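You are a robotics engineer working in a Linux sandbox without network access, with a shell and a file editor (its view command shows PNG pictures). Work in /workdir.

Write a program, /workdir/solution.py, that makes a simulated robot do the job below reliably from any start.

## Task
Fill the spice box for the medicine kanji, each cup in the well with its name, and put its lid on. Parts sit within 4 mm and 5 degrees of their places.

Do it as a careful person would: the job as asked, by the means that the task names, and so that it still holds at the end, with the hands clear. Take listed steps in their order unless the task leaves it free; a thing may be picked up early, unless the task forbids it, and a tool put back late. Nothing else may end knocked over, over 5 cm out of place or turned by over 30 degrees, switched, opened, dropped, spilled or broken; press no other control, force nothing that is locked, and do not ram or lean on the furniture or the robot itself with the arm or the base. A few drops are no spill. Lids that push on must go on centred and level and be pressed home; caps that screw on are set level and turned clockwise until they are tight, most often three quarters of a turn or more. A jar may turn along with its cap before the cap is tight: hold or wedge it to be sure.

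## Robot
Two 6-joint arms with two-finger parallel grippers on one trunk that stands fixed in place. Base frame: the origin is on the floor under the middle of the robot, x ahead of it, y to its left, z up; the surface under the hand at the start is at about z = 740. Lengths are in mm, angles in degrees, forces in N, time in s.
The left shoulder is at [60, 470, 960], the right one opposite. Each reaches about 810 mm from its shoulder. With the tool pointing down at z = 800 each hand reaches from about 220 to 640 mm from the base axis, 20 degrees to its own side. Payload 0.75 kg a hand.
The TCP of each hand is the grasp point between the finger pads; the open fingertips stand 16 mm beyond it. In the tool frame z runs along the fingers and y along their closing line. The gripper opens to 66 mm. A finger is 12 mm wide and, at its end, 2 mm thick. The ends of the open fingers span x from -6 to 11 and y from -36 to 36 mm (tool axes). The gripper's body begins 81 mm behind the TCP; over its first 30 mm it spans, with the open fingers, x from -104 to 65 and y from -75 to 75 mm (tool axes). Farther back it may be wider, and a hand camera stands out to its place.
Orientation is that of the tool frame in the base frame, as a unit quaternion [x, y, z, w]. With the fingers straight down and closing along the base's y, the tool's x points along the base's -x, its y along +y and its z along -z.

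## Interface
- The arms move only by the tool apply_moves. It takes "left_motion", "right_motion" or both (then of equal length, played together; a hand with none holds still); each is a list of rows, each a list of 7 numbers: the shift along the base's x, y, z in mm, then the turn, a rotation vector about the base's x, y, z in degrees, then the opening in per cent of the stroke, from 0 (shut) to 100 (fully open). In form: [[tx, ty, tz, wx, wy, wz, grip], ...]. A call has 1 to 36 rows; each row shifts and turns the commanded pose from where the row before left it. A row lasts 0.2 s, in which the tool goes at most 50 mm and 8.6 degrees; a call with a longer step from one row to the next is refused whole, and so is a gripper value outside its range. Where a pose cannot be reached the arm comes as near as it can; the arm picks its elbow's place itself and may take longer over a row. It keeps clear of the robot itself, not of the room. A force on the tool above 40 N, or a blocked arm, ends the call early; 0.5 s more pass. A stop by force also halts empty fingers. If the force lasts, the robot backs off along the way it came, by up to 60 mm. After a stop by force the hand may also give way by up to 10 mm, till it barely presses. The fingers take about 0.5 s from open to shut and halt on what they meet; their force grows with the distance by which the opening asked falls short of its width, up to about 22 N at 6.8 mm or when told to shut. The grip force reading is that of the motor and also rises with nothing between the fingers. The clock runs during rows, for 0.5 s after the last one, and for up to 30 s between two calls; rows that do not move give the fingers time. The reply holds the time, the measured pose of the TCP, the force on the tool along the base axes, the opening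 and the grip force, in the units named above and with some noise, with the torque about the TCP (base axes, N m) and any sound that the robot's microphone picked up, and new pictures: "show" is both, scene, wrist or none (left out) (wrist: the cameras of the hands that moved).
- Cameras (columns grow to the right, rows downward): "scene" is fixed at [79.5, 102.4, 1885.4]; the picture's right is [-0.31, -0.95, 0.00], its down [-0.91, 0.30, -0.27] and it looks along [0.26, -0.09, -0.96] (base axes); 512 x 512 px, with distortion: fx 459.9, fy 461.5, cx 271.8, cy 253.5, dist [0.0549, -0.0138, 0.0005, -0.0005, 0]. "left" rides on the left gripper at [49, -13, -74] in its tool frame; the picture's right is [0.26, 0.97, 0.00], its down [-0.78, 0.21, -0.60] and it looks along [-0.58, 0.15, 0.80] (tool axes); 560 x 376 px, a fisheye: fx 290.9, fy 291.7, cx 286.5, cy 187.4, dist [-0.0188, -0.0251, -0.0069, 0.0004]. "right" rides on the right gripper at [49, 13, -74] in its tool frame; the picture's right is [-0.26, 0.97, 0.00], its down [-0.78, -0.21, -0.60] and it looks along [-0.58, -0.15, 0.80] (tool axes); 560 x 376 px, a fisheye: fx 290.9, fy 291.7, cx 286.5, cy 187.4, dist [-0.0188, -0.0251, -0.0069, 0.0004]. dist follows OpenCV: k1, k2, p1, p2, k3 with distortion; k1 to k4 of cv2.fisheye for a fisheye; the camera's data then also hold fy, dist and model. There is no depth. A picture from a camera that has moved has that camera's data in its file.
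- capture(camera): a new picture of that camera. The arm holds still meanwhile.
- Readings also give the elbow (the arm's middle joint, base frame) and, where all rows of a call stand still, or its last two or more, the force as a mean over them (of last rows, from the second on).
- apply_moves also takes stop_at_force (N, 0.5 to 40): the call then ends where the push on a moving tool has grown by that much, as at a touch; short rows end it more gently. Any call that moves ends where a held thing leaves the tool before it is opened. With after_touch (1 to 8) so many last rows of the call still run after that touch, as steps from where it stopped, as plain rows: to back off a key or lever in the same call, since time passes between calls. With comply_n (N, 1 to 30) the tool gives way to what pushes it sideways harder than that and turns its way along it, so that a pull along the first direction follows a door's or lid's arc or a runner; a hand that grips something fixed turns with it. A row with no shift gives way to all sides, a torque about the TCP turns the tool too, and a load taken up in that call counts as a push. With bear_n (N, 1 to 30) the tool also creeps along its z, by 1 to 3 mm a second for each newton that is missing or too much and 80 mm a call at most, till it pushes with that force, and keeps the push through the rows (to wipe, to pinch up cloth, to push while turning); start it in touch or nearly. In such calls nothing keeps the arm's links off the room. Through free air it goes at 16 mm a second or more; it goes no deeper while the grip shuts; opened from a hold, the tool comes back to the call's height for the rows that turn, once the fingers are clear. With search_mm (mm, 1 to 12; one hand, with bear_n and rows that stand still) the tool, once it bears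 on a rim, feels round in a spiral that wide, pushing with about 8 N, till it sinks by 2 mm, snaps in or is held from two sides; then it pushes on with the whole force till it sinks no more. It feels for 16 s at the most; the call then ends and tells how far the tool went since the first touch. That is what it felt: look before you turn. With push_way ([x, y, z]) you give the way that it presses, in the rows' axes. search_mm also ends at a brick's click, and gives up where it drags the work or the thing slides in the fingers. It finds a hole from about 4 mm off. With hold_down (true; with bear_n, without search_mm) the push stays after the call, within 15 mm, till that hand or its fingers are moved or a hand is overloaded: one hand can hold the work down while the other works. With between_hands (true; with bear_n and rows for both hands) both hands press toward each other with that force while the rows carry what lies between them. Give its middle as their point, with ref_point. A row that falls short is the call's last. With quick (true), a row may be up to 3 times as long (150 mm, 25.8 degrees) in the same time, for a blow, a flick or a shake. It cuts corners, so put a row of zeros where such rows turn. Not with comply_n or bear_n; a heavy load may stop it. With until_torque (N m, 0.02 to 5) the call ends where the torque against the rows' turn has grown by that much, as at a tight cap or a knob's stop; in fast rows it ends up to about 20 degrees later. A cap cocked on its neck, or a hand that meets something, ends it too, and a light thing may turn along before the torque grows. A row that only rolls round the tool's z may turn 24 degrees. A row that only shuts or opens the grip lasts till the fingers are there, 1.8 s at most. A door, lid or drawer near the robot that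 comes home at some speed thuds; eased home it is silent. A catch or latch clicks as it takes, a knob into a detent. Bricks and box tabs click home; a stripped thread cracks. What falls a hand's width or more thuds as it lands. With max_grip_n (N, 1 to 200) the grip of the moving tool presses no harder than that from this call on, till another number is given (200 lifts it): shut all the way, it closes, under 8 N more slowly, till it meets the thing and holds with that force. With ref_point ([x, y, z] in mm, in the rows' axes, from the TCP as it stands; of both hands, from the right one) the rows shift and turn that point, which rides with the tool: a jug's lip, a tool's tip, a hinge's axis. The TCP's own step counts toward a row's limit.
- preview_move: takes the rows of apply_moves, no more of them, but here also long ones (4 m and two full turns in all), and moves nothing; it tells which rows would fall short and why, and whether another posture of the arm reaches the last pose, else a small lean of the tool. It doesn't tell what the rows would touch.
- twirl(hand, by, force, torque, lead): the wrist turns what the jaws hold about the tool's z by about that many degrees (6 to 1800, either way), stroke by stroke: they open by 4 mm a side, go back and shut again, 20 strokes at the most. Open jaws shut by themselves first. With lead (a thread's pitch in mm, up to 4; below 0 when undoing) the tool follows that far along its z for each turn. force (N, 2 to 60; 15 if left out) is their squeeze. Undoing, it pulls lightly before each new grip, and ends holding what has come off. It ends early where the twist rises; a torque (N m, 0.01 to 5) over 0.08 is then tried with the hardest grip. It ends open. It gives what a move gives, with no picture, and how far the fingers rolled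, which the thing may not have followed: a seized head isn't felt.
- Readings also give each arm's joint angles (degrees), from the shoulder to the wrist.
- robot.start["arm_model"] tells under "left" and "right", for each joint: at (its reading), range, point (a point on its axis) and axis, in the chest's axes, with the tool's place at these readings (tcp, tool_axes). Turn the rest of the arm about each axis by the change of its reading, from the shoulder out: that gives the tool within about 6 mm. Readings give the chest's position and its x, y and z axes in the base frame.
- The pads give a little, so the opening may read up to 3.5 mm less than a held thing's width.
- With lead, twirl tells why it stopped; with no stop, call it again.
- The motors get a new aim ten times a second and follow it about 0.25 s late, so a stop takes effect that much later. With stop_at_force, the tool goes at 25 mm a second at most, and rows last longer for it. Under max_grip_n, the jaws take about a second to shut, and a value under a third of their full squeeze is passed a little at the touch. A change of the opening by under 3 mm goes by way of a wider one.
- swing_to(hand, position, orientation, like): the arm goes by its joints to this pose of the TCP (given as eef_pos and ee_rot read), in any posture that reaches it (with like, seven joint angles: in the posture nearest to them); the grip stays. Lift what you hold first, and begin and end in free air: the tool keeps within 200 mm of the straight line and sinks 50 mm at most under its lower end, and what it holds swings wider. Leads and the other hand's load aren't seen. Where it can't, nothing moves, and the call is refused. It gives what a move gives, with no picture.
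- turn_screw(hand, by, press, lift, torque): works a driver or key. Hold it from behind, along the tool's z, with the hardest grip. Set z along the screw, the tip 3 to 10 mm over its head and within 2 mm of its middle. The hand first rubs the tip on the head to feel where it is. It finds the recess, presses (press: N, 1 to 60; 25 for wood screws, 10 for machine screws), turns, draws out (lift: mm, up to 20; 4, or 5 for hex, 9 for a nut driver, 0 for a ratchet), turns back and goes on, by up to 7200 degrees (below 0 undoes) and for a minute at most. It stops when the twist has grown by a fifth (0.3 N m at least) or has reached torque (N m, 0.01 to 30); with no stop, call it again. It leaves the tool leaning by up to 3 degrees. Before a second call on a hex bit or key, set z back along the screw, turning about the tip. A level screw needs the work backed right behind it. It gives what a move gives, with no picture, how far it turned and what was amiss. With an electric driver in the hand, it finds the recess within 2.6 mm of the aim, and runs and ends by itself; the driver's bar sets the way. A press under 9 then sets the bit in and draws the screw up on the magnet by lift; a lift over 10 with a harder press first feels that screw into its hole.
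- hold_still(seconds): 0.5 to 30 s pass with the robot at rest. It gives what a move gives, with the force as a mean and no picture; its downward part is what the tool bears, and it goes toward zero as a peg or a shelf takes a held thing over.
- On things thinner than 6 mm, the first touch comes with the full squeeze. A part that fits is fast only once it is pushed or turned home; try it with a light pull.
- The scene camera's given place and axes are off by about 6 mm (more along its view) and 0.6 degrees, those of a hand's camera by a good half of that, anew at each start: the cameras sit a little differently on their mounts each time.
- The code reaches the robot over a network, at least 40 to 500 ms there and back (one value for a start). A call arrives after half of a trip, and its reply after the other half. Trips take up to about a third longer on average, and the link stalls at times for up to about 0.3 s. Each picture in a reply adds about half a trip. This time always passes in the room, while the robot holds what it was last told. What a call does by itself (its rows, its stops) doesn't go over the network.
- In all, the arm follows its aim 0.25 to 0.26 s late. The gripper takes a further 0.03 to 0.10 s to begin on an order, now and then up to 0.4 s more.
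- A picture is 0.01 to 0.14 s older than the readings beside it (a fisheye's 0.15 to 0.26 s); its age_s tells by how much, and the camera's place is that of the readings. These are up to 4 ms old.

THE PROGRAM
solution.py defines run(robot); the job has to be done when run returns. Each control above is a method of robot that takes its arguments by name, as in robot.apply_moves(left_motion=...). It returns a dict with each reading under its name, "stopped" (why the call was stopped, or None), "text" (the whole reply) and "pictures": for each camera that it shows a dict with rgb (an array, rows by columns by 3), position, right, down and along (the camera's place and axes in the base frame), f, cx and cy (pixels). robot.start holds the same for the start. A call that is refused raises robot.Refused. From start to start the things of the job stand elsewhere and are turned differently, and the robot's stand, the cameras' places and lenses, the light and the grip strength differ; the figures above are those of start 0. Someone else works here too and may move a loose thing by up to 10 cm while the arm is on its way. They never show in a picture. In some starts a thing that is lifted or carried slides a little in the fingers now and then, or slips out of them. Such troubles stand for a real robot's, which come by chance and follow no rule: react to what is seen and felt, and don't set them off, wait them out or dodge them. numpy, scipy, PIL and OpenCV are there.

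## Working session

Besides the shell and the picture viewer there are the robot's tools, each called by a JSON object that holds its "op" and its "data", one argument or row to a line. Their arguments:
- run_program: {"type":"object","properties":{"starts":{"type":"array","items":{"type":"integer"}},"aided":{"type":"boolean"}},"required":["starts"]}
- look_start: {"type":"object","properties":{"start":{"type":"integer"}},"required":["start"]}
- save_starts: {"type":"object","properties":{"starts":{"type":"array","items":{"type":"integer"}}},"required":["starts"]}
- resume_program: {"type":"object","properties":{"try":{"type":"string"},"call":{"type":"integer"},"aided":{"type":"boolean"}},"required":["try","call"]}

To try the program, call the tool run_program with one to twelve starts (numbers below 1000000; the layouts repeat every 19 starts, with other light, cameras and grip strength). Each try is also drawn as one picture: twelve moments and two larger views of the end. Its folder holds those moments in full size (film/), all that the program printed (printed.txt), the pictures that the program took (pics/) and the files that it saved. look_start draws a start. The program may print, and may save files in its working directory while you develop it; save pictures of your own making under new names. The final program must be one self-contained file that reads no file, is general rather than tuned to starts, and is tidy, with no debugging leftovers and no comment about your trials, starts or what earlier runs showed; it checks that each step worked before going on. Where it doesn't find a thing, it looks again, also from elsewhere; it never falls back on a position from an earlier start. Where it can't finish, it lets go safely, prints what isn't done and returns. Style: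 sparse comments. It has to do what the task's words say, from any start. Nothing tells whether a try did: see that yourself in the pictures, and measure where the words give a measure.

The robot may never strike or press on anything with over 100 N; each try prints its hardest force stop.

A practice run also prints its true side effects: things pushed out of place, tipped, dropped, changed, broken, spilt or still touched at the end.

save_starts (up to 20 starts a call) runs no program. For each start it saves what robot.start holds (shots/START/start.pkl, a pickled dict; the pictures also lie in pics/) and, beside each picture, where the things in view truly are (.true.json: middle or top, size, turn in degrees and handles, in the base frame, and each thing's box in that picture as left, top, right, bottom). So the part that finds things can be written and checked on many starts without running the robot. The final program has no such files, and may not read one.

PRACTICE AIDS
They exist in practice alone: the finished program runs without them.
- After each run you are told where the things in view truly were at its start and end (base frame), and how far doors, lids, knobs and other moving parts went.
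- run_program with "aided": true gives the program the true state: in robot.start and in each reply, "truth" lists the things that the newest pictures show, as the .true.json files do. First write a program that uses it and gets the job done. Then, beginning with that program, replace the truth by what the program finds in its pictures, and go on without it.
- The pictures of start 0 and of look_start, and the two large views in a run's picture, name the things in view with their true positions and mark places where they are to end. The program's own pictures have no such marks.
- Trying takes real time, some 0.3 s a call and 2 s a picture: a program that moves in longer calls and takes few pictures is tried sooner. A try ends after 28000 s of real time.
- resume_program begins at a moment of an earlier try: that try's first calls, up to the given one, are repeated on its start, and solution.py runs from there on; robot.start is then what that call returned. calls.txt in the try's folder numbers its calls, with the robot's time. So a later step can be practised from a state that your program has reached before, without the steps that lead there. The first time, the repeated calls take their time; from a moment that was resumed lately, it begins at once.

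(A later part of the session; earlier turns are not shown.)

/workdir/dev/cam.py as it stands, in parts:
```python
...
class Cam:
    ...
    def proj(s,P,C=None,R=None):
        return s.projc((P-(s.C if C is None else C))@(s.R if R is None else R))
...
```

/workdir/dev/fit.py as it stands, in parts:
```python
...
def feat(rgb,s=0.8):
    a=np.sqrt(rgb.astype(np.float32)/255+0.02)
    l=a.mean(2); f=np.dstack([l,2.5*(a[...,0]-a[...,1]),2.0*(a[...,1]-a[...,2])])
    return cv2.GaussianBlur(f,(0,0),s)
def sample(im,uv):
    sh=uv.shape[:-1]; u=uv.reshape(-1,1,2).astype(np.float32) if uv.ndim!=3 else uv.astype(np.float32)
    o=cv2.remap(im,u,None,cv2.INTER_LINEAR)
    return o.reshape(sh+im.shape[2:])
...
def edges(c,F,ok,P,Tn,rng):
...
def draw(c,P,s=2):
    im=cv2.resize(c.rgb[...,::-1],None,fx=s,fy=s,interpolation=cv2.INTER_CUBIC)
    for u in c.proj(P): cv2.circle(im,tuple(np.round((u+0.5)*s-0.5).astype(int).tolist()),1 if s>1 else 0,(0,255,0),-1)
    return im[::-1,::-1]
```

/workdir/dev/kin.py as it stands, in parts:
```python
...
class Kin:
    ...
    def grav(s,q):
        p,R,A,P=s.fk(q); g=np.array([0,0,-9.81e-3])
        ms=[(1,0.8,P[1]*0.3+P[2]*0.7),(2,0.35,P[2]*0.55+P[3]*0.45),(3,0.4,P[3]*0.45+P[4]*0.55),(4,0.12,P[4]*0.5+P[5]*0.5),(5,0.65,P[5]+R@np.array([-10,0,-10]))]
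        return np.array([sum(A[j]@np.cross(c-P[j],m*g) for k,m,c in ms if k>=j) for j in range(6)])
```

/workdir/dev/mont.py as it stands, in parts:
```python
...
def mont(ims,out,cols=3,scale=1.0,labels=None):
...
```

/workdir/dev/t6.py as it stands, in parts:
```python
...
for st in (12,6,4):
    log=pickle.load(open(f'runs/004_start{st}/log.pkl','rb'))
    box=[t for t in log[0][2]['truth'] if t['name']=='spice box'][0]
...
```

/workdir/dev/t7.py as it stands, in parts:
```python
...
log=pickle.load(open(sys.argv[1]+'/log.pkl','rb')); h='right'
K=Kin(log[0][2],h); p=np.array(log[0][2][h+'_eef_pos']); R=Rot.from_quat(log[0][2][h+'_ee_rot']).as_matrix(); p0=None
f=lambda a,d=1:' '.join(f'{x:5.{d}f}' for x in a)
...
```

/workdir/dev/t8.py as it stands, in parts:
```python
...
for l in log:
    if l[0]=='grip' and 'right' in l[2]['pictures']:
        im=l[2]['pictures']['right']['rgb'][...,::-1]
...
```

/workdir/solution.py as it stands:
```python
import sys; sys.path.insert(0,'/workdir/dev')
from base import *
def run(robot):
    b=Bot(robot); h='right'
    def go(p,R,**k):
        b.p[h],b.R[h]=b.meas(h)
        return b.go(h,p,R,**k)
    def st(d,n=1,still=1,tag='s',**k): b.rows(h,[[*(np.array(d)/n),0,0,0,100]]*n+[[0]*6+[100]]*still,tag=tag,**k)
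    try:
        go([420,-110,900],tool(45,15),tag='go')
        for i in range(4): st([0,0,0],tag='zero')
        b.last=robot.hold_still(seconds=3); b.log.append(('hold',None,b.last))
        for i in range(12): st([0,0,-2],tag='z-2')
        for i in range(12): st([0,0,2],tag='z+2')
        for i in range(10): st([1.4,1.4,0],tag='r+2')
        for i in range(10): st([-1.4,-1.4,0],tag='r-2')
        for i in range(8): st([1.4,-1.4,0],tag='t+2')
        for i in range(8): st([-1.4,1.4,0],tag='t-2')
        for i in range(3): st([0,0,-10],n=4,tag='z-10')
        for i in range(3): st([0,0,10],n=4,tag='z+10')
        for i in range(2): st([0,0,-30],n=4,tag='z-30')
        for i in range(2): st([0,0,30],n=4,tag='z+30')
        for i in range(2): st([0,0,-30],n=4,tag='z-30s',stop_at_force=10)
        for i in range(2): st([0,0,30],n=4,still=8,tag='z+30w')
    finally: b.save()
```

```bash
cd /workdir; cat > dev/t9.py <<'EOF'
import sys; sys.path.insert(0,'dev')
from fit import *; from mont import mont
np.set_printoptions(precision=2,suppress=True,linewidth=200)
def toolcam(r,h):
    c=Cam(r['pictures'][h]); s=1 if h=='right' else -1
    R=Rot.from_quat(r[h+'_ee_rot']).as_matrix(); c.C=R.T@(c.C-r[h+'_eef_pos']); c.R=R.T@c.R; c.w=r[h+'_width']; c.F=feat(c.rgb,0.6); return c
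S=[]
for st in (12,6,4):
    log=pickle.load(open(f'runs/004_start{st}/log.pkl','rb'))
    for h in('right','left'):
        G=[l[2] for l in log if l[0]=='grip' and h in l[2]['pictures']]; S.append([toolcam(G[i],h) for i in (3,0,1)])
for st in range(19):
    r=pickle.load(open(f'shots/{st}/start.pkl','rb'))
    for h in('right','left'): S.append([toolcam(r,h)])
def verts(v): return np.array([[v[0],0,-45],[v[1],0,v[2]],[v[3],v[4],v[5]],[v[6],v[7],-25]])
def outline(v,w):
    V=verts(v); P=[];T=[]
    for s in(1,-1):
        W=V*[1,s,1]+[0,s*w/2,0]
        for i,n,a,b in((0,24,0.02,0.97),(1,6,0.2,0.8),(2,20,0.05,0.95)):
            u=np.linspace(a,b,n)[:,None]; P.append(W[i]*(1-u)+W[i+1]*u); d=W[i+1]-W[i]; T.append(np.tile(s*d/np.linalg.norm(d),(n,1)))
    return np.vstack(P),np.vstack(T)
def cm(P,m,c): return (P-c.C-m[:3])@rv(np.radians(m[3:]))+c.C
rv=lambda w:Rot.from_rotvec(w).as_matrix()
v=np.array([-12,-1.5,16,8,0.8,16,21,20.]); M=np.zeros((len(S),6)); ok=np.ones((376,560),np.float32)
g=np.arange(-7,7.1,1); Gd=np.stack(np.meshgrid(g,g,g),-1).reshape(-1,3)
def coarse(v):
  for k,cs in enumerate(S):
    c=cs[0]; P,T=outline(v,c.w); uv=c.proj(P); d=c.proj(P+0.2*T)-uv; n=np.stack([d[:,1],-d[:,0]],1); n/=np.linalg.norm(n,axis=1)[:,None]
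    U=c.proj(P[None]-Gd[:,None]); L=np.clip(c.F[...,0],0.3,0.65)
    M[k,:3]=Gd[np.abs((sample(L,U+3*n)-sample(L,U-3*n)).sum(1)).argmax()]
coarse(v)
for it,rng in enumerate((12,8,6,4,3,2,2)):
    if it==2: coarse(v)
    E=[[edges(c,c.F,ok,cm(outline(v,c.w)[0],M[k],c),outline(v,c.w)[1],rng) for c in cs] for k,cs in enumerate(S)]
    def r1(k,v,m): return np.concatenate([w*((c.proj(cm(outline(v,c.w)[0],m,c))-q)*n).sum(1) for c,(q,n,w) in zip(S[k],E[k])]+[m/[3,3,3,.4,.4,.4]*0.7])
    from scipy.sparse import lil_matrix
    ls=[len(r1(k,v,M[k])) for k in range(len(S))]; sp=lil_matrix((sum(ls),8+6*len(S))); sp[:,:8]=1; o=0
    for k,l in enumerate(ls): sp[o:o+l,8+6*k:14+6*k]=1; o+=l
    f=lambda x:np.concatenate([r1(k,x[:8],x[8+6*k:14+6*k]) for k in range(len(S))])
    R=least_squares(f,np.r_[v,M.ravel()],jac_sparsity=sp,loss='cauchy',f_scale=max(.5,rng/4),max_nfev=12,tr_options=dict(atol=1e-9,btol=1e-9)); v=R.x[:8]; M=R.x[8:].reshape(-1,6)
    print(v,np.median(abs(R.fun)))
print(M[:6]); print(M.mean(0),M.std(0))
mont([draw(c,cm(outline(v,c.w)[0],M[k],c),1) for k,c in [(0,S[0][0]),(2,S[2][1]),(3,S[3][2])]],'v/a.png',3)
EOF
time python3 dev/t9.py
```

```text
[-12.13  -1.02  17.44  10.01  -1.15  16.14  18.24  18.73] 0.7829851633965594
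[-12.28  -1.06  17.84  10.43  -1.32  16.16  18.23  18.04] 0.6090606593725472
[-13.05  -1.04  18.67  10.45  -1.37  16.46  18.46  17.71] 0.48252489347492716
[-13.26  -0.92  18.83  10.35  -1.22  16.54  18.5   17.54] 0.3578283255640913
[-13.38  -0.9   18.89  10.31  -1.18  16.62  18.52  17.52] 0.31297226893567753
[-13.47  -0.9   18.93  10.27  -1.14  16.69  18.52  17.49] 0.25721417800716195
[-13.49  -0.9   18.98  10.23  -1.08  16.78  18.53  17.48] 0.24969157297076294
[[ 4.35  2.12  4.33 -0.1   0.01 -0.08]
 [-1.25  0.01  4.22  0.62 -0.23 -0.13]
 [ 0.64  3.05  6.85 -0.8  -0.08  0.05]
 [ 1.3   1.02  3.88  0.59  0.33 -0.32]
 [-0.21 -1.18  6.95 -0.65  0.21  0.2 ]
 [-1.52  1.96  6.77  0.65  0.15 -0.18]]
[ 0.64  0.33  4.37 -0.   -0.06  0.03] [2.66 2.28 2.76 0.52 0.19 0.22]
real	0m53.167s
user	0m52.088s
sys	0m1.678s
```

View /workdir/v/a.png

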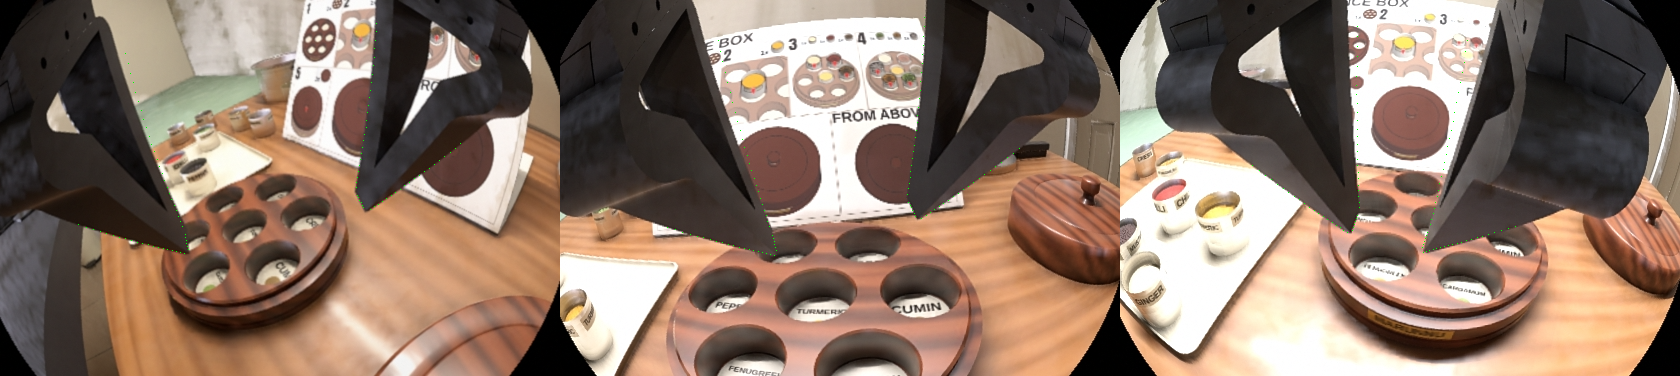

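```bash
cd /workdir; python3 - <<'EOF'
s=open('dev/t9.py').read()
s=s.replace("[[v[0],0,-45],[v[1],0,v[2]]","[[v[0],v[8],-45],[v[1],v[9],v[2]]").replace("16,21,20.])","16,19,20.,1,0])").replace("8+6","10+6").replace("14+6","16+6").replace(":8]",":10]").replace("x[8:]","x[10:]").replace("[-12,-1.5,16,8,0.8","[-14,-1.5,16,9,0.")
s=s.replace("    print(v,np","    mm=M[:,:3].mean(0); M[:,:3]-=mm*[1,0,1]; v[[0,1,3,6]]-=mm[0]; v[[2,5]]-=mm[2]\n    print(v,np").replace("(12,8,6,4,3,2,2)","(12,8,6,4,3,3,2,2,2)").replace("max_nfev=12","max_nfev=20,x_scale='jac'")
open('dev/t9.py','w').write(s)
EOF
time python3 dev/t9.py
```

```text
[-19.99  -2.55  16.2    8.46  -0.26  14.84  17.23  17.92   3.81   0.34] 0.2517970487599345
[-20.76  -2.36  16.39   7.96   0.34  16.46  16.35  17.74   4.55   0.29] 0.20841599151563897
[-21.32  -2.21  15.7    8.16   0.23  15.73  16.62  18.13   4.78   0.24] 0.22467413110536305
[-21.62  -2.03  15.47   7.95   0.46  16.24  16.29  17.99   5.04   0.16] 0.19013212481769276
[-21.77  -2.02  15.49   7.87   0.55  16.42  16.27  18.12   5.12   0.16] 0.1853294630232492
[-21.85  -2.01  15.51   7.84   0.58  16.5   16.26  18.18   5.16   0.16] 0.18458390234148847
[-21.89  -2.01  15.5    7.81   0.6   16.55  16.26  18.22   5.18   0.17] 0.17439565299212645
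[-21.93  -2.02  15.5    7.79   0.62  16.59  16.26  18.24   5.19   0.17] 0.1736518056950644
[-21.96  -2.02  15.5    7.78   0.63  16.64  16.26  18.26   5.22   0.17] 0.1675852206123011
[[ 4.32  2.03 -1.59 -0.5   0.23 -0.28]
 [-1.97 -1.02 -0.18  0.3  -0.12 -0.19]
 [ 0.08  3.51  2.28 -0.74  0.13  0.  ]
 [-0.24  2.16  5.92 -0.21  0.29 -0.7 ]
 [-0.89 -1.34  2.18 -0.73  0.62 -0.22]
 [-2.22  1.15  1.62  0.37  0.6  -0.11]]
[-0.    0.18  0.   -0.11  0.04 -0.02] [2.82 2.11 3.68 0.35 0.26 0.3 ]
real	1m48.198s
user	1m47.439s
sys	0m1.424s
```

```bash
cd /workdir; cat > dev/t10.py <<'EOF'
import sys; sys.path.insert(0,'dev')
from fit import *; from kin import *
np.set_printoptions(precision=2,suppress=True,linewidth=200,sign=' ')
for st in (12,6,4):
  log=pickle.load(open(f'runs/004_start{st}/log.pkl','rb'))
  for h in('right','left'):
    K=Kin(log[0][2],h); pose=lambda r:(np.array(r[h+'_eef_pos']),Rot.from_quat(r[h+'_ee_rot']).as_matrix())
    p,R=pose(log[0][2]); D=[]
    for k in range(1,len(log)):
        tag,c,r=log[k]
        if c[0]!=h: continue
        pm,Rm=pose(log[k-1][2]); d=c[1]-pm; W=c[2]@Rm.T
        p=p+d; R=W@R; q=K.ik(*pose(r),K.q(r)); qc=K.ik(p,R,q)
        w=Rot.from_matrix(W).as_rotvec(); f=min(1,0.25*max(1,40/ (np.linalg.norm(d)+1e-6)))
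        qb=K.ik(p-d*f,rv(-w*f)@R,q)
        D.append((np.degrees(qc-q),np.degrees(qc-qb),K.grav(q)))
    E=np.array([d[0] for d in D]); V=np.array([d[1] for d in D]); G=np.array([d[2] for d in D])
    o=[]
    for j in range(6):
        m=abs(V[:,j])>[1,1.8,1.5,3,2.5,2.5][j]; s=np.sign(V[m,j]); A=np.c_[s*0+1,s]; x=np.linalg.lstsq(A,E[m,j],rcond=None)[0]
        o.append(f'{x[0]:5.2f}±{x[1]:.2f} ({(E[m,j]-A@x).std():.2f})')
    print(st,h[0],'  '.join(o))
    if st==6 and h=='right':
        for j in (1,2,3,4):
            m=abs(V[:,j])>[1,1.8,1.5,3,2.5,2.5][j]; s=np.sign(V[m,j]); A=np.c_[s*0+1,s,G[m,j],s*abs(G[m,j])]; x=np.linalg.lstsq(A,E[m,j],rcond=None)[0]; print(j,x,(E[m,j]-A@x).std(),G[m,j].min(),G[m,j].max())
EOF
python3 dev/t10.py
```

```text
12 r  0.37±-0.05 (0.30)   0.37±1.10 (0.47)  -0.68±0.60 (1.51)  -0.98±-0.28 (0.98)  -0.73±0.39 (1.61)   0.47±0.09 (0.69)
12 l  0.13±0.20 (0.25)  -0.67±0.63 (0.35)  -0.19±0.38 (0.38)   0.16±-0.09 (0.33)  -0.12±0.34 (0.36)  -0.02±0.12 (0.33)
6 r  0.49±0.00 (0.30)  -0.17±0.98 (0.61)  -0.28±0.63 (1.12)  -1.82±0.09 (1.26)  -0.68±-0.04 (1.28)   1.54±-0.08 (1.18)
1 [ 2.41 -1.59 -0.33  0.33] 0.5897596499985694 2.372982070262473 9.3404043360624
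2 [-8.71  0.9   2.44 -0.04] 1.0829988490714453 3.0594582247754123 3.623451249160719
3 [-2.02  0.68  3.79 -0.24] 1.1895201649593603 -0.24211405334772584 0.33032689385583797
4 [  1.72  -1.89 -10.51   4.19] 1.1606318155973192 -0.05172145785112787 0.3617620425333058
6 l  0.28±0.11 (0.26)  -0.30±0.93 (0.19)  -0.81±0.75 (0.67)  -0.43±-0.46 (0.32)   0.14±0.13 (0.68)   0.55±0.19 (0.43)
4 r  0.39±0.14 (0.30)   0.36±0.44 (0.31)  -0.25±0.40 (0.67)  -1.60±-0.55 (1.62)  -0.69±0.15 (0.91)   0.83±-0.32 (1.25)
4 l  0.17±0.00 (0.33)  -0.21±0.77 (0.31)  -1.20±0.36 (0.60)  -0.33±-0.36 (0.52)   0.18±0.21 (0.58)   0.28±0.14 (0.66)
```

```bash
cd /workdir; cat > dev/t10.py <<'EOF'
import sys; sys.path.insert(0,'dev')
from fit import *; from kin import *
f=lambda a,d=1:' '.join(f'{x:5.{d}f}' for x in a)
for st in (6,):
  log=pickle.load(open(f'runs/004_start{st}/log.pkl','rb'))
  for h in('right',):
    K=Kin(log[0][2],h); pose=lambda r:(np.array(r[h+'_eef_pos']),Rot.from_quat(r[h+'_ee_rot']).as_matrix())
    p,R=pose(log[0][2]); D=[]
    for k in range(1,len(log)):
        tag,c,r=log[k]
        if c[0]!=h: continue
        pm,Rm=pose(log[k-1][2]); d=c[1]-pm; W=c[2]@Rm.T
        p=p+d; R=W@R; q=K.ik(*pose(r),K.q(r)); qc=K.ik(p,R,q); qr=K.ik(c[1],c[2],q)
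        print(f(np.degrees(q-K.q(log[k-1][2])),0),'|',f(np.degrees(qc-q)),'|',f(np.degrees(qr-q)),'|',f(R.T@Rot.from_matrix(R@pose(r)[1].T).as_rotvec(degrees=True)),r['stopped'] or '', 'short' in r['text'])
EOF
python3 dev/t10.py
```

```text
   -0     0    -0     0     0     0 |   0.0   0.0  -0.1  -0.2   0.1   0.0 |   0.0   0.0   0.0   0.0   0.0   0.0 |   0.1  -0.1   0.0  False
  -95   -56    72     1   -17   -60 |   1.0   1.0   0.5  -1.4  -2.0   1.3 |   0.9   1.0   0.5  -1.3  -1.9   1.1 |   1.5  -0.4  -0.0  False
   89    33   -30    -1    -3     4 |   1.2   0.8  -0.4  -1.6  -1.1   1.2 |   1.2   1.0  -1.9  -0.1   0.7   0.9 |   1.6  -0.6  -0.3  False
   -1     5    19    10   -53   -16 |   0.5   1.2   0.1  -4.1  -1.5   4.3 |  -0.7   0.2   0.5   0.4   0.3  -0.5 |   1.6   0.3   0.2  False
   -8    20   -25    17    23   -52 |   0.5   0.2   0.1  -1.0  -2.8   0.4 |   0.2  -0.4  -0.8  -0.4  -0.1   0.1 |   2.5  -0.2  -0.6  False
   19     7   -25   -46    23    32 |   0.6  -0.2   1.1  -2.3  -2.5   2.2 |   0.4  -0.5   0.9  -0.2  -0.5   1.6 |   2.7  -0.3   0.5  False
    5   -12    15     1    -2   109 |   0.2   0.1  -1.2   0.0   0.7   0.6 |  -0.4  -2.7   3.0   1.1  -3.3  -0.3 |  -0.4  -0.2   0.8  False
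    1    -2     3    -0    -0     1 |   0.3   0.1  -1.3  -0.1   0.8   0.6 |   0.1   0.0  -0.1  -0.1   0.0  -0.0 |  -0.4  -0.3   0.7  False
    0    -0    -2     0     1    -0 |   0.1   1.0  -2.0   0.1   0.8   0.0 |  -0.2   0.9  -0.6   0.1   0.1  -0.6 |  -0.1  -0.1   0.3  False
  -10    -5    29   -12   -46   -53 |   0.6   0.2  -0.4  -5.2   0.3   5.3 |   0.5  -0.4   1.0  -6.4  -0.4   6.1 |   1.9  -1.0   0.1  False
   -6    -0   -12    35    18   -34 |   0.5   0.4  -0.9  -2.4  -1.0   2.4 |  -0.1   0.5  -0.7   0.3   0.0  -0.3 |   1.7  -1.1   0.1  False
   17    -1   -11   -25    23    36 |   0.6   1.5  -1.4  -1.8   0.2   1.9 |   0.2   0.5   0.1   0.3  -0.1   0.7 |   1.5  -0.6   0.6  False
  -29     5     1    43   -10   -60 |   0.6   0.5  -0.3  -1.2  -2.0   0.8 |  -0.2  -0.1   0.1  -0.1  -0.2  -1.1 |   1.7  -0.8  -0.4  False
   -0    -1     3     0    -1    -1 |   0.3  -1.0   0.7  -1.3  -2.2   0.7 |  -0.3  -1.4   1.0  -0.1  -0.2  -0.1 |   2.2  -1.3  -0.5  False
   -1     0    -2     0     2    -0 |   0.4   0.2  -0.4  -1.6  -1.8   0.8 |   0.1   1.2  -1.1  -0.3   0.4   0.2 |   2.1  -0.8  -0.5  False
   25    30   -46   -36    30    40 |   0.3   1.5  -2.4  -1.8   0.2   1.0 |   0.0   0.2  -0.2   0.3  -0.1   1.4 |   1.8  -0.8   0.9  False
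  -12   -17    27    14   -20   -65 |   0.3  -1.7   1.8  -1.5  -3.2   0.8 |   0.5  -1.9   1.7  -1.5  -0.9   0.1 |   3.4  -0.2  -0.1  False
   -2    -8    20     3   -21    68 |   0.2  -0.4  -0.4  -2.0  -0.7   1.8 |  -1.0  -0.4   1.7   3.5  -2.6  -3.2 |   1.2  -1.5   0.2  False
   24     5   -16   -32    32    58 |  -0.0   1.8  -2.6  -0.2   1.4   0.4 |  -0.2   1.2  -0.9   1.6  -0.0   0.2 |   0.7   0.0   0.8  False
   -0    -0     0    -0     0    -0 |  -0.2   1.0  -2.1  -0.3   1.1   0.2 |  -0.2  -0.8   0.4  -0.1  -0.3  -0.2 |   0.3  -0.2   0.9  False
   -1    -0     0    -0    -0    -1 |  -0.2   0.3  -2.0  -0.3   0.9   0.3 |   0.0  -0.7   0.2  -0.1  -0.2   0.1 |  -0.2  -0.6   1.2  False
  -25    -9     7    36   -11   -87 |   0.5   0.5  -0.3  -1.7  -1.4   1.0 |   0.8  -0.0   1.9  -2.2  -2.7  -0.0 |   1.9  -0.3  -0.2  False
   22    -1    14   -36   -22    62 |   0.6   1.4  -0.8  -1.9   0.6   2.6 |   0.2  -0.0   0.7   0.5  -0.5   0.8 |   1.4   0.1   0.5  False
    2    -2   -10    14    24    16 |   0.6  -0.0  -1.4  -0.7   0.2   1.3 |   0.2  -1.5  -0.3   0.2  -0.5   0.0 |  -0.5  -1.4   0.8  False
  -23    15   -13    33    -5  -118 |   0.4  -0.2   0.4  -1.0  -2.7   0.4 |   0.4  -0.6   2.4  -2.3  -4.2  -0.2 |   2.5  -0.1  -0.4  False
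    0    -1     2     0    -1    -0 |   0.8  -1.7   1.4  -1.0  -2.9   0.4 |   0.3  -1.5   0.9  -0.0  -0.2  -0.0 |   3.0  -0.5  -0.9  False
    0    -3     4     0    -1    -0 |   0.9  -1.7   1.3  -1.0  -2.8   0.5 |   0.1  -0.1   0.1  -0.0   0.0  -0.0 |   2.9  -0.4  -1.0  False
    3    -9     7    -9    -4    29 |   1.0  -1.3   1.1  -2.1  -2.3   1.8 |  -0.4  -0.2   1.0   0.8  -0.9  -0.3 |   2.6  -0.9  -0.3  False
   12    17   -25   -23    18    37 |   0.7   0.9  -1.1  -1.9  -0.3   1.7 |  -0.4   1.3  -1.1   0.7  -0.1   0.4 |   1.9  -0.7   0.6  False
  -21   -18    24    23   -12   -56 |   0.6  -1.5   1.5  -1.3  -3.0   0.8 |   0.1  -1.3   0.8  -0.7  -0.4  -0.5 |   2.9  -0.6  -0.4  False
   27     6     4   -47   -13   133 |   0.3   1.5  -2.4  -0.1   1.4   0.8 |  -0.4   0.1   1.0   0.7  -3.3   0.9 |   0.6  -0.2   0.8  False
   -1    -0     1     0    -1    -1 |   0.2  -0.0  -1.2  -0.1   1.1   0.5 |  -0.2  -1.5   1.1   0.0  -0.3  -0.4 |   0.1  -0.5   0.8  False
   -0    -0    -1     1     1    -1 |   0.0   0.4  -2.4   0.0   1.5   0.5 |  -0.1   0.4  -1.2   0.1   0.3  -0.0 |  -0.1  -0.7   1.4  False
    0    -0    -1    -0     1    -0 |   0.0   0.4  -1.8   0.1   0.6   0.4 |   0.0   0.0   0.7   0.1  -0.9  -0.1 |  -0.4  -0.5   1.0  False
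   -0    -0    -0     0    -0    -0 |   0.1   0.4  -1.7  -0.2   1.0   0.4 |   0.0  -0.0   0.1  -0.3   0.4   0.0 |   0.0  -0.6   0.7  False
   -0     0    -0    -0     0    -0 |   0.1   0.4  -1.7  -0.1   1.0   0.5 |   0.0   0.0   0.0   0.1   0.0   0.1 |   0.0  -0.5   0.9  False
   -0     0    -0     0    -0    -0 |   0.1   0.5  -1.7  -0.4   1.0   0.5 |   0.0   0.0   0.0  -0.3   0.0   0.1 |   0.1  -0.7   0.7  False
   -0    -5    -7     4    11    -8 |   0.1  -0.1  -1.7  -0.3   0.8   0.6 |  -0.0  -0.9   0.2   0.2  -0.2   0.1 |  -0.6  -1.0   1.2  False
 -102   -50    43    32    18   -69 |   0.6   0.5   0.4  -1.4  -1.1   0.9 |  -0.1   1.7   1.7  -2.0  -2.6  -0.9 |   1.4  -0.2   0.0  False
```

```bash
cd /workdir; python3 - <<'EOF'
import pickle,json,numpy as np
for i in range(19):
    s=pickle.load(open(f'shots/{i}/start.pkl','rb')); p=s['pictures']['scene']
    th={}
    for c in ['scene','left','right']:
        for t in json.load(open(f'shots/{i}/pics/000_{c}.true.json'))['things']: th[t['name']]=t
    b=np.array(th['spice box']['centre'][:2]); L=np.array([60,470]); R=np.array([60,-470])
    cups=[np.array(t['centre'][:2]) for n,t in th.items() if n.endswith('cup') and n[:-4] not in('paste','chilli','mustard')]
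    print(i,p['position'].round(),p['f'],s['chest position'],s['left_eef_pos'],s['right_eef_pos'],'box',int(np.linalg.norm(b-L)),int(np.linalg.norm(b-R)),'cupL',int(max(np.linalg.norm(c-L) for c in cups)),int(min(np.linalg.norm(c-L) for c in cups)),s['pictures']['left']['f'])
EOF
```

```text
0 [  80.  102. 1885.] 459.9 [-0.1, 0.1, 960.0] [324.8, 139.4, 1007.4] [368.1, -197.2, 990.9] box 724 418 cupL 617 250 290.9
1 [ 123.  -21. 1867.] 515.0 [-0.1, -0.1, 960.0] [364.6, 204.8, 1048.3] [321.5, -147.5, 1060.4] box 658 526 cupL 579 355 290.9
2 [  51.  652. 1590.] 606.3 [-0.0, -0.0, 960.0] [265.0, 118.1, 1072.7] [331.3, -119.4, 1002.5] box 660 562 cupL 587 352 290.9
3 [ 104.  194. 1864.] 561.5 [-0.1, 0.0, 960.0] [322.4, 144.7, 1001.2] [333.9, -114.4, 1006.5] box 637 545 cupL 592 284 290.9
4 [  -0. -131. 1892.] 412.6 [-0.1, 0.1, 960.0] [331.5, 255.5, 1089.7] [346.8, -56.4, 958.2] box 629 525 cupL 571 230 290.9
5 [  76.  -87. 1878.] 474.8 [0.0, 0.2, 960.1] [351.9, 226.3, 1012.3] [335.9, -105.4, 1014.8] box 650 594 cupL 604 322 290.9
6 [  38.  176. 1896.] 511.1 [0.1, -0.0, 959.9] [351.3, 226.4, 1057.1] [348.1, -49.0, 1006.9] box 603 589 cupL 570 267 290.9
7 [ -61.  935. 1735.] 711.9 [-0.1, 0.0, 960.0] [276.1, 86.8, 1079.6] [340.4, -242.2, 1065.8] box 745 519 cupL 606 289 290.9
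8 [  92.  778. 1206.] 560.3 [-0.0, -0.2, 959.9] [287.1, 33.3, 1047.9] [329.4, -257.9, 1066.6] box 744 473 cupL 631 346 290.9
9 [ 109. -179. 1918.] 407.7 [-0.1, 0.1, 960.0] [351.5, 227.7, 1074.2] [270.2, -100.8, 1078.1] box 677 518 cupL 611 302 290.9
10 [  25.  294. 2216.] 711.9 [0.1, -0.0, 960.0] [309.3, 172.5, 1057.7] [336.3, -107.1, 1035.3] box 674 585 cupL 615 256 290.9
11 [ 163. -251. 1860.] 455.0 [0.0, 0.0, 960.2] [364.9, 204.0, 1031.8] [337.7, -98.9, 994.5] box 669 572 cupL 630 264 290.9
12 [ 128.  -18. 1895.] 422.3 [0.0, -0.1, 960.0] [304.7, 373.9, 1019.2] [350.2, 10.9, 955.8] box 566 606 cupL 557 257 290.9
13 [ -68. -112. 1887.] 427.5 [0.1, -0.0, 960.1] [338.1, 103.1, 1014.3] [326.7, -133.0, 990.8] box 702 479 cupL 593 271 290.9
14 [  24.  -69. 1852.] 463.1 [0.1, 0.2, 960.0] [304.1, 181.6, 1069.3] [339.4, -94.1, 991.2] box 663 570 cupL 607 255 290.9
15 [-126. -177. 2145.] 671.1 [-0.0, 0.0, 960.0] [279.7, 76.1, 1074.8] [352.3, -224.6, 1052.2] box 704 486 cupL 604 349 290.9
16 [ -29.  -68. 2236.] 571.5 [-0.2, -0.1, 960.0] [315.7, 161.2, 1078.4] [308.6, -174.1, 1061.7] box 684 518 cupL 597 356 290.9
17 [ 142.  -85. 1832.] 424.7 [-0.1, -0.1, 960.0] [369.9, 289.7, 1078.6] [334.8, -109.5, 987.5] box 638 620 cupL 659 304 290.9
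18 [ -37.   -5. 2221.] 622.9 [0.2, 0.1, 960.0] [346.1, 235.0, 1046.0] [405.6, -89.7, 956.9] box 646 591 cupL 637 353 290.9
```

```bash
cd /workdir; mkdir -p src; cat > src/a_head.py <<'EOF'
"""Fill the spice box: each cup into the well with its name, then the lid."""
import cv2
import numpy as np
from scipy import ndimage
from scipy.optimize import least_squares, linear_sum_assignment
from scipy.spatial.transform import Rotation

UP = np.array([0.0, 0.0, 1.0])
TABLE = 740.0

# Shapes in mm. The box's frame has its origin in the middle of its top face.
BOX_TOP, BOX_R, STEP_R, STEP_H = TABLE + 40, 108.0, 99.0, 10.0
WELL_R, WELL_DEPTH, WELL_PITCH, CHAMFER = 26.2, 26.5, 68.0, 1.5
CUP_R, CUP_H = 24.4, 46.0
CUP_TOP = TABLE + CUP_H + 2
FINGER = np.array([[-22.0, 5.2, -45], [-2.0, 0.2, 15.5], [7.8, 0.6, 16.6], [16.3, 18.3, -25]])

# The leaflet's order: the middle well, then the others clockwise.
ORDER = ["turmeric", "ginger", "cress", "cumin", "cardamom", "fenugreek", "pepper"]
WELLS = np.array([[0.0, 0.0, 0.0]] + [[WELL_PITCH * np.cos(a), -WELL_PITCH * np.sin(a), 0.0]
                                      for a in np.arange(6) * np.pi / 3])


class Trouble(Exception):
    """A step failed."""


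# ---------------------------------------------------------------- geometry

def norm(v):
    return np.linalg.norm(v, axis=-1)


def unit(v):
    return v / (norm(v)[..., None] + 1e-12)


def turn(degrees):
    return Rotation.from_rotvec(degrees, degrees=True).as_matrix()


def turned(rot):
    return Rotation.from_matrix(rot).as_rotvec(degrees=True)


def heading(v):
    return np.degrees(np.arctan2(v[1], v[0]))


def at_height(point, z):
    return np.array([point[0], point[1], z], float)


def hand_rot(yaw, lean):
    """The fingers point down and lean towards yaw; they close along a level line."""
    return turn(UP * yaw) @ turn([0, -lean, 0]) @ np.diag([-1.0, 1.0, -1.0])


def circle(centre, radius, n=48):
    """Points of a level circle with their tangents, as n rows of six."""
    a = np.arange(n) * 2 * np.pi / n
    out = np.stack([np.cos(a), np.sin(a), 0 * a], 1)
    return np.hstack([centre + radius * out, np.cross(UP, out)])


def segment(a, b, n):
    u = (np.arange(n)[:, None] + 0.5) / n
    return np.hstack([a + u * (b - a), np.tile(unit(b - a), (n, 1))])


def cylinder(top, radius, height, rot=np.eye(3)):
    rings = [circle(-UP * depth, radius, 24)[:, :3] for depth in (0, height / 2, height)]
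    return np.vstack(rings) @ rot.T + top

EOF
cat > src/b_view.py <<'EOF'

# ---------------------------------------------------------------- pictures

def sample(image, uv):
    """The image's values at pixel places of any shape."""
    flat = uv.reshape(-1, 2).astype(np.float32)
    rows = np.pad(flat, ((0, -len(flat) % 256), (0, 0))).reshape(-1, 256, 2)
    values = cv2.remap(image, rows, None, cv2.INTER_LINEAR)
    return values.reshape(-1, *image.shape[2:])[:len(flat)].reshape(uv.shape[:-1] + image.shape[2:])


class View:
    """A picture with its camera, and a mask of the pixels that may be used."""

    def __init__(self, picture):
        self.rgb = picture["rgb"].astype(np.float32)
        self.pos = np.array(picture["position"], float)
        self.rot = turn(turned(np.array([picture["right"], picture["down"], picture["along"]]).T))
        self.focal = np.array([picture["f"], picture["fy"]])
        self.centre = np.array([picture["cx"], picture["cy"]])
        self.dist = np.array(picture["dist"])
        self.fisheye = picture["model"] == "fisheye"
        root = np.sqrt(self.rgb / 255 + 0.02)
        red, green, blue = root.transpose(2, 0, 1)
        self.tones = cv2.GaussianBlur(np.dstack([root.mean(2), 2.5 * (red - green), 2 * (green - blue)]), (0, 0), 0.7)
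        self.free = np.zeros(self.rgb.shape[:2], np.float32)
        self.free[2:-2, 2:-2] = 1
        if self.fisheye:
            rows, cols = np.indices(self.free.shape)
            self.free[np.hypot(cols - self.centre[0], rows - self.centre[1]) > 0.95 * self.focal[0]] = 0

    def project(self, points):
        p, k = (points - self.pos) @ self.rot, self.dist
        if self.fisheye:
            r = norm(p[..., :2]) + 1e-9
            angle = np.minimum(np.arctan2(r, p[..., 2]), 1.35)
            bent = angle * np.polyval([k[3], k[2], k[1], k[0], 1], angle ** 2)
            return p[..., :2] * (bent / r)[..., None] * self.focal + self.centre
        x, y = np.moveaxis(np.clip(p[..., :2] / np.maximum(p[..., 2:], 1), -1.2, 1.2), -1, 0)
        r2 = x * x + y * y
        gain = np.polyval([k[4], k[1], k[0], 1], r2)
        return np.stack([x * gain + 2 * k[2] * x * y + k[3] * (r2 + 2 * x * x),
                         y * gain + 2 * k[3] * x * y + k[2] * (r2 + 2 * y * y)], -1) * self.focal + self.centre

    def hide(self, points, margin=3):
        hull = cv2.convexHull(np.round(self.project(points)).astype(np.int32))
        cv2.fillConvexPoly(self.free, hull, 0)
        cv2.polylines(self.free, [hull], True, 0, 2 * margin)

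    def sees(self, points):
        return sample(self.free, self.project(points)) > 0.99

    def outline(self, points, tangents):
        """Where a contour lies in the picture, and its normals there."""
        uv = self.project(points)
        along = unit(self.project(points + 0.1 * tangents) - uv)
        return uv, np.stack([along[..., 1], -along[..., 0]], -1)

    def edges(self, uv, normals, reach):
        """The best edge within reach along each normal, with a weight."""
        steps = np.arange(-reach - 1, reach + 1.01, 0.5)
        line = uv[:, None] + steps[:, None] * normals[:, None]
        tones, free = sample(self.tones, line), sample(self.free, line) > 0.99
        slope = norm(tones[:, 2:] - tones[:, :-2]) * (free[:, 2:] & free[:, :-2])
        before, here, after, steps = slope[:, :-2], slope[:, 1:-1], slope[:, 2:], steps[2:-2]
        peak = (here > before) & (here >= after) & (before > 0) & (after > 0)
        merit = peak * np.sqrt(here) * np.exp(-0.8 * (steps / reach) ** 2)
        best = np.arange(len(uv)), merit.argmax(1)
        a, b, c = before[best], here[best], after[best]
        shift = steps[best[1]] + np.clip(0.25 * (a - c) / np.minimum(a - 2 * b + c, -1e-9), -0.5, 0.5)
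        return uv + shift[:, None] * normals, peak[best] * np.clip(b / 0.04, 0, 1)

    def fit(self, contour, pos, rot, spread, reaches=(6, 4, 3, 2, 2)):
        """Fit a body's pose to the picture's edges.

        contour(eye) gives its visible edges as seen from eye, in its own frame; spread is how far
        the pose may be off (mm and degrees). Returns the pose and the share of edges that fit.
        """
        prior, total = np.diag(1.0 / np.square(spread)), np.zeros(6)
        for reach in reaches:
            model = contour((self.pos - pos) @ rot)
            uv, normals = self.outline(model[:, :3] @ rot.T + pos, model[:, 3:] @ rot.T)
            found, weight = self.edges(uv, normals, reach)
            for _ in range(4):
                arms = model[:, :3] @ rot.T
                uv = self.project(arms + pos)
                miss = ((found - uv) * normals).sum(1)
                shift = ((self.project(arms + pos + 0.01 * np.eye(3)[:, None]) - uv) * normals).sum(2).T / 0.01
                jac = np.hstack([shift, np.radians(np.cross(arms, shift))])
                trust = weight / (1 + (miss / max(0.6, reach / 4)) ** 2) * 0.5
                step = np.linalg.solve(jac.T * trust @ jac + prior, jac.T @ (trust * miss) - prior @ total)
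                pos, rot, total = pos + step[:3], turn(step[3:]) @ rot, total + step
        visible = (sample(self.free, uv) > 0.99).sum()
        return pos, rot, (weight * (abs(miss) < 1.0)).sum() / max(visible, 0.35 * len(uv))

    def from_above(self, centre, half, step):
        """A level grid round centre, and its places in the picture."""
        ticks = np.arange(-half, half + 1e-6, step)
        grid = centre + np.stack(np.meshgrid(ticks, ticks, [0.0], indexing="ij"), -1)[:, :, 0]
        return grid, self.project(grid)

    def rings(self, uv, radius):
        """How well a ring of this radius, in cells, matches the edges round each cell of a grid."""
        tones = cv2.GaussianBlur(sample(self.tones, uv), (0, 0), 0.8)
        free = cv2.erode(sample(self.free, uv), np.ones((3, 3))) > 0.99
        gx, gy = np.gradient(tones, axis=(0, 1))
        xx, xy, yy = (gx * gx).sum(2), (gx * gy).sum(2), (gy * gy).sum(2)
        gain = free / (xx + yy + 0.015 ** 2)
        ticks = np.arange(-int(radius) - 3, int(radius) + 4)
        x, y = np.meshgrid(ticks, ticks, indexing="ij")
        ring, angle = np.exp(-0.5 * (np.hypot(x, y) - radius) ** 2), 2 * np.arctan2(y, x)
        return sum(cv2.filter2D(part * gain, -1, ring * wave / ring.sum(), borderType=cv2.BORDER_CONSTANT)
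                   for part, wave in ((xx - yy, np.cos(angle)), (2 * xy, np.sin(angle))))


def finger_edges(width):
    parts = []
    for side in (1, -1):
        corners = (FINGER + [0, width / 2, 0]) * [1, side, 1]
        parts += [segment(corners[i], corners[i + 1], n) * np.repeat([1, side], 3)
                  for i, n in enumerate((30, 6, 24))]
    return np.vstack(parts)


def finger_hulls(width):
    blade = np.vstack([FINGER[1:3], [[-30, 7.2, -70], [20.4, 27, -45], [20, 5, -45], [0, 32, -70]]])
    root = np.array([[x, y, z] for x, z in ((19, -38), (27, -47), (30, -60), (20, -75), (-15, -70))
                     for y in (5, 29)])
    for side in (1, -1):
        for corners in (blade, root):
            corners = (corners + [0, width / 2, 0]) * [1, side, 1]
            yield np.vstack([corners, ((corners[:, None] + corners) / 2).reshape(-1, 3)])


def box_edges(eye, wells=range(7)):
    parts = []
    for well in WELLS[list(wells)]:
        mouth = circle(well - UP * CHAMFER, WELL_R)
        out = unit(mouth[:, :3] - (well - UP * CHAMFER))
        masked = ((eye - mouth[:, :3]) * (out - UP)).sum(1) > 0
        mouth[masked, :3] += CHAMFER * (out[masked] + UP)
        label = circle(well - UP * WELL_DEPTH, LABEL_R, 24)
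        crossing = label[:, :3] + (eye - label[:, :3]) * WELL_DEPTH / (eye[2] + WELL_DEPTH)
        parts += [mouth, label[norm(crossing - well) < WELL_R - 3]]
    return np.vstack(parts)


LABEL_R = 23.5


def search_box(view, near, half, scales=(1.0,)):
    """The best match of the seven wells within half of near: score, place and turn."""
    step = 1.5
    grid, uv = view.from_above(at_height(near, BOX_TOP), half + BOX_R, step)
    best = -1.0, None, None
    for scale in scales:
        rings = cv2.dilate(view.rings(uv, WELL_R * scale / step), np.ones((3, 3)))
        for yaw in range(0, 60, 3):
            cells = WELLS @ turn(UP * yaw).T * scale / step
            score = sum(cv2.warpAffine(rings, np.float32([[1, 0, -col], [0, 1, -row]]), rings.shape[::-1])
                        for row, col, _ in cells) / len(WELLS)
            cell = np.unravel_index(score.argmax(), score.shape)
            if score[cell] > best[0]:
                best = score[cell], view.pos + (grid[cell] - view.pos) / scale, turn(UP * yaw)
    return best

EOF
cat > src/c_arm.py <<'EOF'

# ---------------------------------------------------------------- arms

class Arm:
    """One arm. Poses are true ones: the readings corrected by what its camera has shown."""

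    JOINTS = [0, 1, 3, 4, 5, 6]

    def __init__(self, robot, name):
        self.robot, self.name, self.side = robot, name, 1 if name == "left" else -1
        model, chest = robot.start["arm_model"][name], np.array(robot.start["chest position"])
        self.rest, self.limits = np.array(model["at"])[self.JOINTS], np.array(model["range"])[self.JOINTS]
        self.axes = unit(np.array(model["axis"])[self.JOINTS])
        self.pivots = np.array(model["point"])[self.JOINTS] + chest
        self.rest_pos, self.rest_rot = np.array(model["tcp"]) + chest, turn(turned(np.array(model["tool_axes"]).T))
        self.shoulder = self.pivots[1]
        self.span = norm(np.diff(self.pivots[[1, 2, 4]], axis=0)).sum()
        self.wrist = (self.rest_pos - self.pivots[4]) @ self.rest_rot
        self.offsets = np.zeros(6)
        self.mount_shift, self.mount_rot = np.zeros(3), np.eye(3)
        # Friction lets each joint trail its command by up to play degrees; slack is by how much it does.
        self.play, self.slack = np.array([0.3, 0.75, 0.5, 0.1, 0.1, 0.1]), np.zeros(6)
        self.grip = 100.0
        self.read(robot.start)

    def forward(self, joints):
        rot, shift, axes, pivots = np.eye(3), np.zeros(3), [], []
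        for axis, pivot, joint in zip(self.axes, self.pivots, turn(self.axes * (joints - self.rest)[:, None])):
            axes.append(rot @ axis)
            pivots.append(rot @ pivot + shift)
            rot, shift = rot @ joint, rot @ (pivot - joint @ pivot) + shift
        return rot @ self.rest_pos + shift, rot @ self.rest_rot, np.array(axes), np.array(pivots)

    def inverse(self, pos, rot, joints):
        for _ in range(40):
            here, facing, axes, pivots = self.forward(joints)
            miss = np.r_[pos - here, 3 * turned(rot @ facing.T)]
            if abs(miss).max() < 0.005:
                break
            jac = np.vstack([np.radians(np.cross(axes, here - pivots)).T, 3 * axes.T])
            step = np.linalg.solve(jac.T @ jac + 1e-3 * np.eye(6), jac.T @ miss)
            joints = joints + step / max(1, abs(step).max() / 20)
        return joints

    def spare_reach(self, pos, rot):
        return self.span - norm(pos - rot @ self.wrist - self.shoulder)

    def bearing(self, point):
        return heading(point[:2] - self.shoulder[:2])

    def read(self, reply):
        self.reply, self.width = reply, reply[self.name + "_width"]
        rot = Rotation.from_quat(reply[self.name + "_ee_rot"]).as_matrix()
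        seed = np.array(reply[self.name + "_joint angles"])[self.JOINTS]
        self.joints = self.inverse(np.array(reply[self.name + "_eef_pos"]), rot, seed)

    @property
    def pos(self):
        return self.forward(self.joints + self.offsets)[0]

    @property
    def rot(self):
        return self.forward(self.joints + self.offsets)[1]

    def drive(self, path, still=1, **options):
        """Follow joint angles row by row, commanding ahead of each joint by its friction."""
        start, slack, last, commands = self.joints, self.slack, self.joints, [self.joints + self.slack]
        for joints in path:
            moving = abs(joints - last) > 0.025
            slack = np.where(moving, np.sign(joints - last) * self.play, slack)
            last = np.where(moving, joints, last)
            commands.append(last + slack)
        poses, rows = [self.forward(command)[:2] for command in commands], []
        for (pos0, rot0), (pos1, rot1) in zip(poses, poses[1:]):
            step = np.r_[pos1 - pos0, turned(rot1 @ rot0.T)]
            n = int(max(norm(step[:3]) / 49, norm(step[3:]) / 8.5)) + 1
            rows += [[*map(float, step / n), self.grip]] * n
        rows += [[0.0] * 6 + [self.grip]] * still
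        show = options.pop("show", "none")
        while rows:
            part, rows = rows[:36], rows[36:]
            self.read(self.robot.apply_moves(**{self.name + "_motion": part}, show="none" if rows else show, **options))
            if self.reply["stopped"]:
                self.slack = np.zeros(6)
                return False
        moved, behind = self.joints - start, commands[-1] - self.joints
        crossed = (self.slack * moved < 0) & (slack * moved > 0) & (abs(moved) > 0.1) & (abs(self.slack) >= self.play)
        if abs(moved).max() < 8 and not options:
            seen = (abs(self.slack) + behind * np.sign(moved)) / 2
            self.play = np.where(crossed, np.clip(0.6 * self.play + 0.4 * seen, 0.03, 1.6), self.play)
        driven = (slack * moved > 0) & (abs(moved) > 0.1) if len(path) < 3 else abs(last - start) > 1
        self.slack = np.where(driven, np.sign(slack) * self.play, np.clip(behind, -self.play, self.play))
        return True

    def move(self, pos, rot=None, step=40.0, within=None, **options):
        """Go straight to a pose; with within, correct till that near. False where the arm was stopped."""
        here, facing = self.pos, self.rot
        rot = facing if rot is None else rot
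        twist = turned(rot @ facing.T)
        n = int(max(norm(pos - here) / step, norm(twist) / 7)) + 1
        path = [self.joints + self.offsets]
        for u in np.arange(1, n + 1) / n:
            path.append(self.inverse(here + u * (pos - here), turn(u * twist) @ facing, path[-1]))
        if not self.drive(np.array(path[1:]) - self.offsets, **options):
            return False
        return within is None or self.settle(pos, rot, within)

    def settle(self, pos, rot, within, tries=6):
        for _ in range(tries):
            askew = norm(turned(rot @ self.rot.T)) > max(0.5, within / 2)
            if norm(pos - self.pos) < within and not askew:
                break
            goal = self.inverse(pos, rot if askew else self.rot, self.joints + self.offsets)
            if not self.drive([goal - self.offsets]):
                return False
        return True

    def set_grip(self, width, **options):
        self.grip = float(np.clip(width / 0.66, 0, 100))
        self.read(self.robot.apply_moves(**{self.name + "_motion": [[0.0] * 6 + [self.grip]] * 2}, **options))

    def place_camera(self, view, joints, offsets, mount_rot):
        pos, rot = self.forward(joints)[:2]
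        true_pos, true_rot = self.forward(joints + offsets)[:2]
        change = true_rot @ mount_rot @ rot.T
        return true_pos + true_rot @ self.mount_shift + change @ (view.pos - pos), change @ view.rot

    def look(self):
        self.drive([], show="wrist")
        view = View(self.reply["pictures"][self.name])
        view.pos, view.rot = self.place_camera(view, self.joints, self.offsets, self.mount_rot)
        for hull in finger_hulls(self.width):
            view.hide(hull @ self.rot.T + self.pos)
        return view

    def find_mount(self, pictures):
        """Find how the camera sits from the open fingers, which stay dark in all its pictures."""
        view = View(dict(self.reply["pictures"][self.name], rgb=np.mean([p["rgb"] for p in pictures], 0)))
        pos, rot = self.forward(self.joints)[:2]
        view.pos, view.rot = (view.pos - pos) @ rot, rot.T @ view.rot
        model, ticks = finger_edges(self.width), np.arange(-9.0, 10.0)
        shifts = np.stack(np.meshgrid(ticks, ticks, ticks), -1).reshape(-1, 3)
        uv, normals = view.project(model[:, :3] + shifts[:, None]), view.outline(model[:, :3], model[:, 3:])[1]
        light = np.clip(view.tones[..., 0], 0.3, 0.7)
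        contrast = abs((sample(light, uv + 2.5 * normals) - sample(light, uv - 2.5 * normals)).sum(1))
        shift, rot, quality = view.fit(lambda eye: model, shifts[contrast.argmax()], np.eye(3), [4] * 3 + [0.3] * 3)
        if quality > 0.5:
            self.mount_shift, self.mount_rot = -shift @ rot, rot.T
        return quality

EOF
cat > dev/rec.py <<'EOF'


class _Rec:
    def __init__(s, robot):
        s._r = robot; s.start = robot.start; s.Refused = robot.Refused; s.log = [('start', {}, robot.start)]
    def __getattr__(s, n):
        f = getattr(s._r, n)
        def g(**k):
            r = f(**k); s.log.append((n, k, r)); return r
        return g
_run = run
_NOTES = []
def note(tag, **k):
    import copy
    _NOTES.append((len(_REC.log) - 1, tag, copy.deepcopy(k)))
def run(robot):
    import pickle, sys, traceback
    global _REC
    _REC = _Rec(robot); out = sys.stdout; sys.stdout = open('out.txt', 'w')
    try: _run(_REC)
    except Exception: traceback.print_exc(file=out); traceback.print_exc(file=sys.stdout)
    finally:
        sys.stdout.close(); sys.stdout = out
        pickle.dump((_REC.log, _NOTES), open('log.pkl', 'wb'))
        print(''.join(open('out.txt').readlines()[-2:])[-300:])
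EOF
cat > dev/mk.sh <<'EOF'
#!/bin/bash
# usage: mk.sh extra.py...
cd /workdir; cat src/[a-y]_*.py "$@" > dev/lib.py; cat dev/lib.py dev/rec.py > solution.py; python3 -m py_compile solution.py
EOF
chmod +x dev/mk.sh; cat src/[a-y]_*.py > dev/lib.py
cat > dev/t11.py <<'EOF'
import sys; sys.path.insert(0,'dev')
from lib import *; from mont import mont; import pickle, types, time
np.set_printoptions(precision=2,suppress=True,linewidth=200)
ims=[]
for st in (12,6,4):
    log=pickle.load(open(f'runs/004_start{st}/log.pkl','rb'))
    for h in('right','left'):
        a=Arm(types.SimpleNamespace(start=log[0][2]),h)
        L=[l[2] for l in log if l[0]=='box' and h in l[2]['pictures']]
        for i in (0,8):
            a.read(L[i]); t=time.time(); q=a.find_mount([r['pictures'][h] for r in L[i:i+4]]); print(st,h,round(q,2),a.mount_shift+a.mount_rot@[49,-13*a.side,-74]-[49,-13*a.side,-74],a.mount_shift,turned(a.mount_rot),round(time.time()-t,2))
        r=[l[2] for l in log if l[0]=='grip' and h in l[2]['pictures']][0 if st==6 else 3]; a.read(r); a.drive=lambda *x,**k:0
        v=a.look(); im=v.rgb[...,::-1].copy(); im[v.free<1]=im[v.free<1]*[1,0.6,0.6]+[70,0,0]; ims.append(im.clip(0,255).astype(np.uint8)[::-1,::-1])
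mont(ims,'v/a.png',3)
EOF
python3 dev/t11.py
```

```text
12 right 1.0 [ 5.15  2.3  -1.43] [ 5.09  2.72 -1.4 ] [-0.27 -0.03 -0.08] 0.32
12 right 1.0 [ 5.1   2.79 -1.43] [ 5.02  3.24 -1.4 ] [-0.32 -0.05 -0.04] 0.18
12 left 1.0 [-2.9  -1.86  0.76] [-2.9  -1.75  0.75] [ 0.04 -0.03 -0.18] 0.18
12 left 0.99 [-1.99 -1.43  0.24] [-2.1  -1.25  0.13] [ 0.05 -0.14 -0.29] 0.21
6 right 1.0 [-0.    3.3   3.02] [-0.14  3.73  3.  ] [-0.42 -0.13  0.12] 0.25
6 right 1.0 [-0.02  3.37  3.08] [-0.1   3.73  3.09] [-0.41 -0.1   0.2 ] 0.19
6 left 0.99 [ 1.56 -0.18 -1.07] [ 1.78 -0.18 -0.93] [ 0.16  0.12 -0.25] 0.19
6 left 0.98 [ 1.69 -0.71 -0.7 ] [ 1.87 -0.8  -0.57] [ 0.26  0.09 -0.29] 0.18
4 right 1.0 [-0.98 -0.46  2.9 ] [-0.69 -0.21  3.13] [-0.27  0.21  0.11] 0.24
4 right 1.0 [-1.32 -0.25  3.01] [-1.15  0.05  3.17] [-0.2   0.13 -0.04] 0.17
4 left 0.99 [-1.55  1.28  2.3 ] [-1.18  1.25  2.55] [ 0.21  0.23 -0.29] 0.21
4 left 1.0 [-1.55  1.13  2.63] [-1.17  1.09  2.89] [ 0.17  0.26 -0.2 ] 0.2
```

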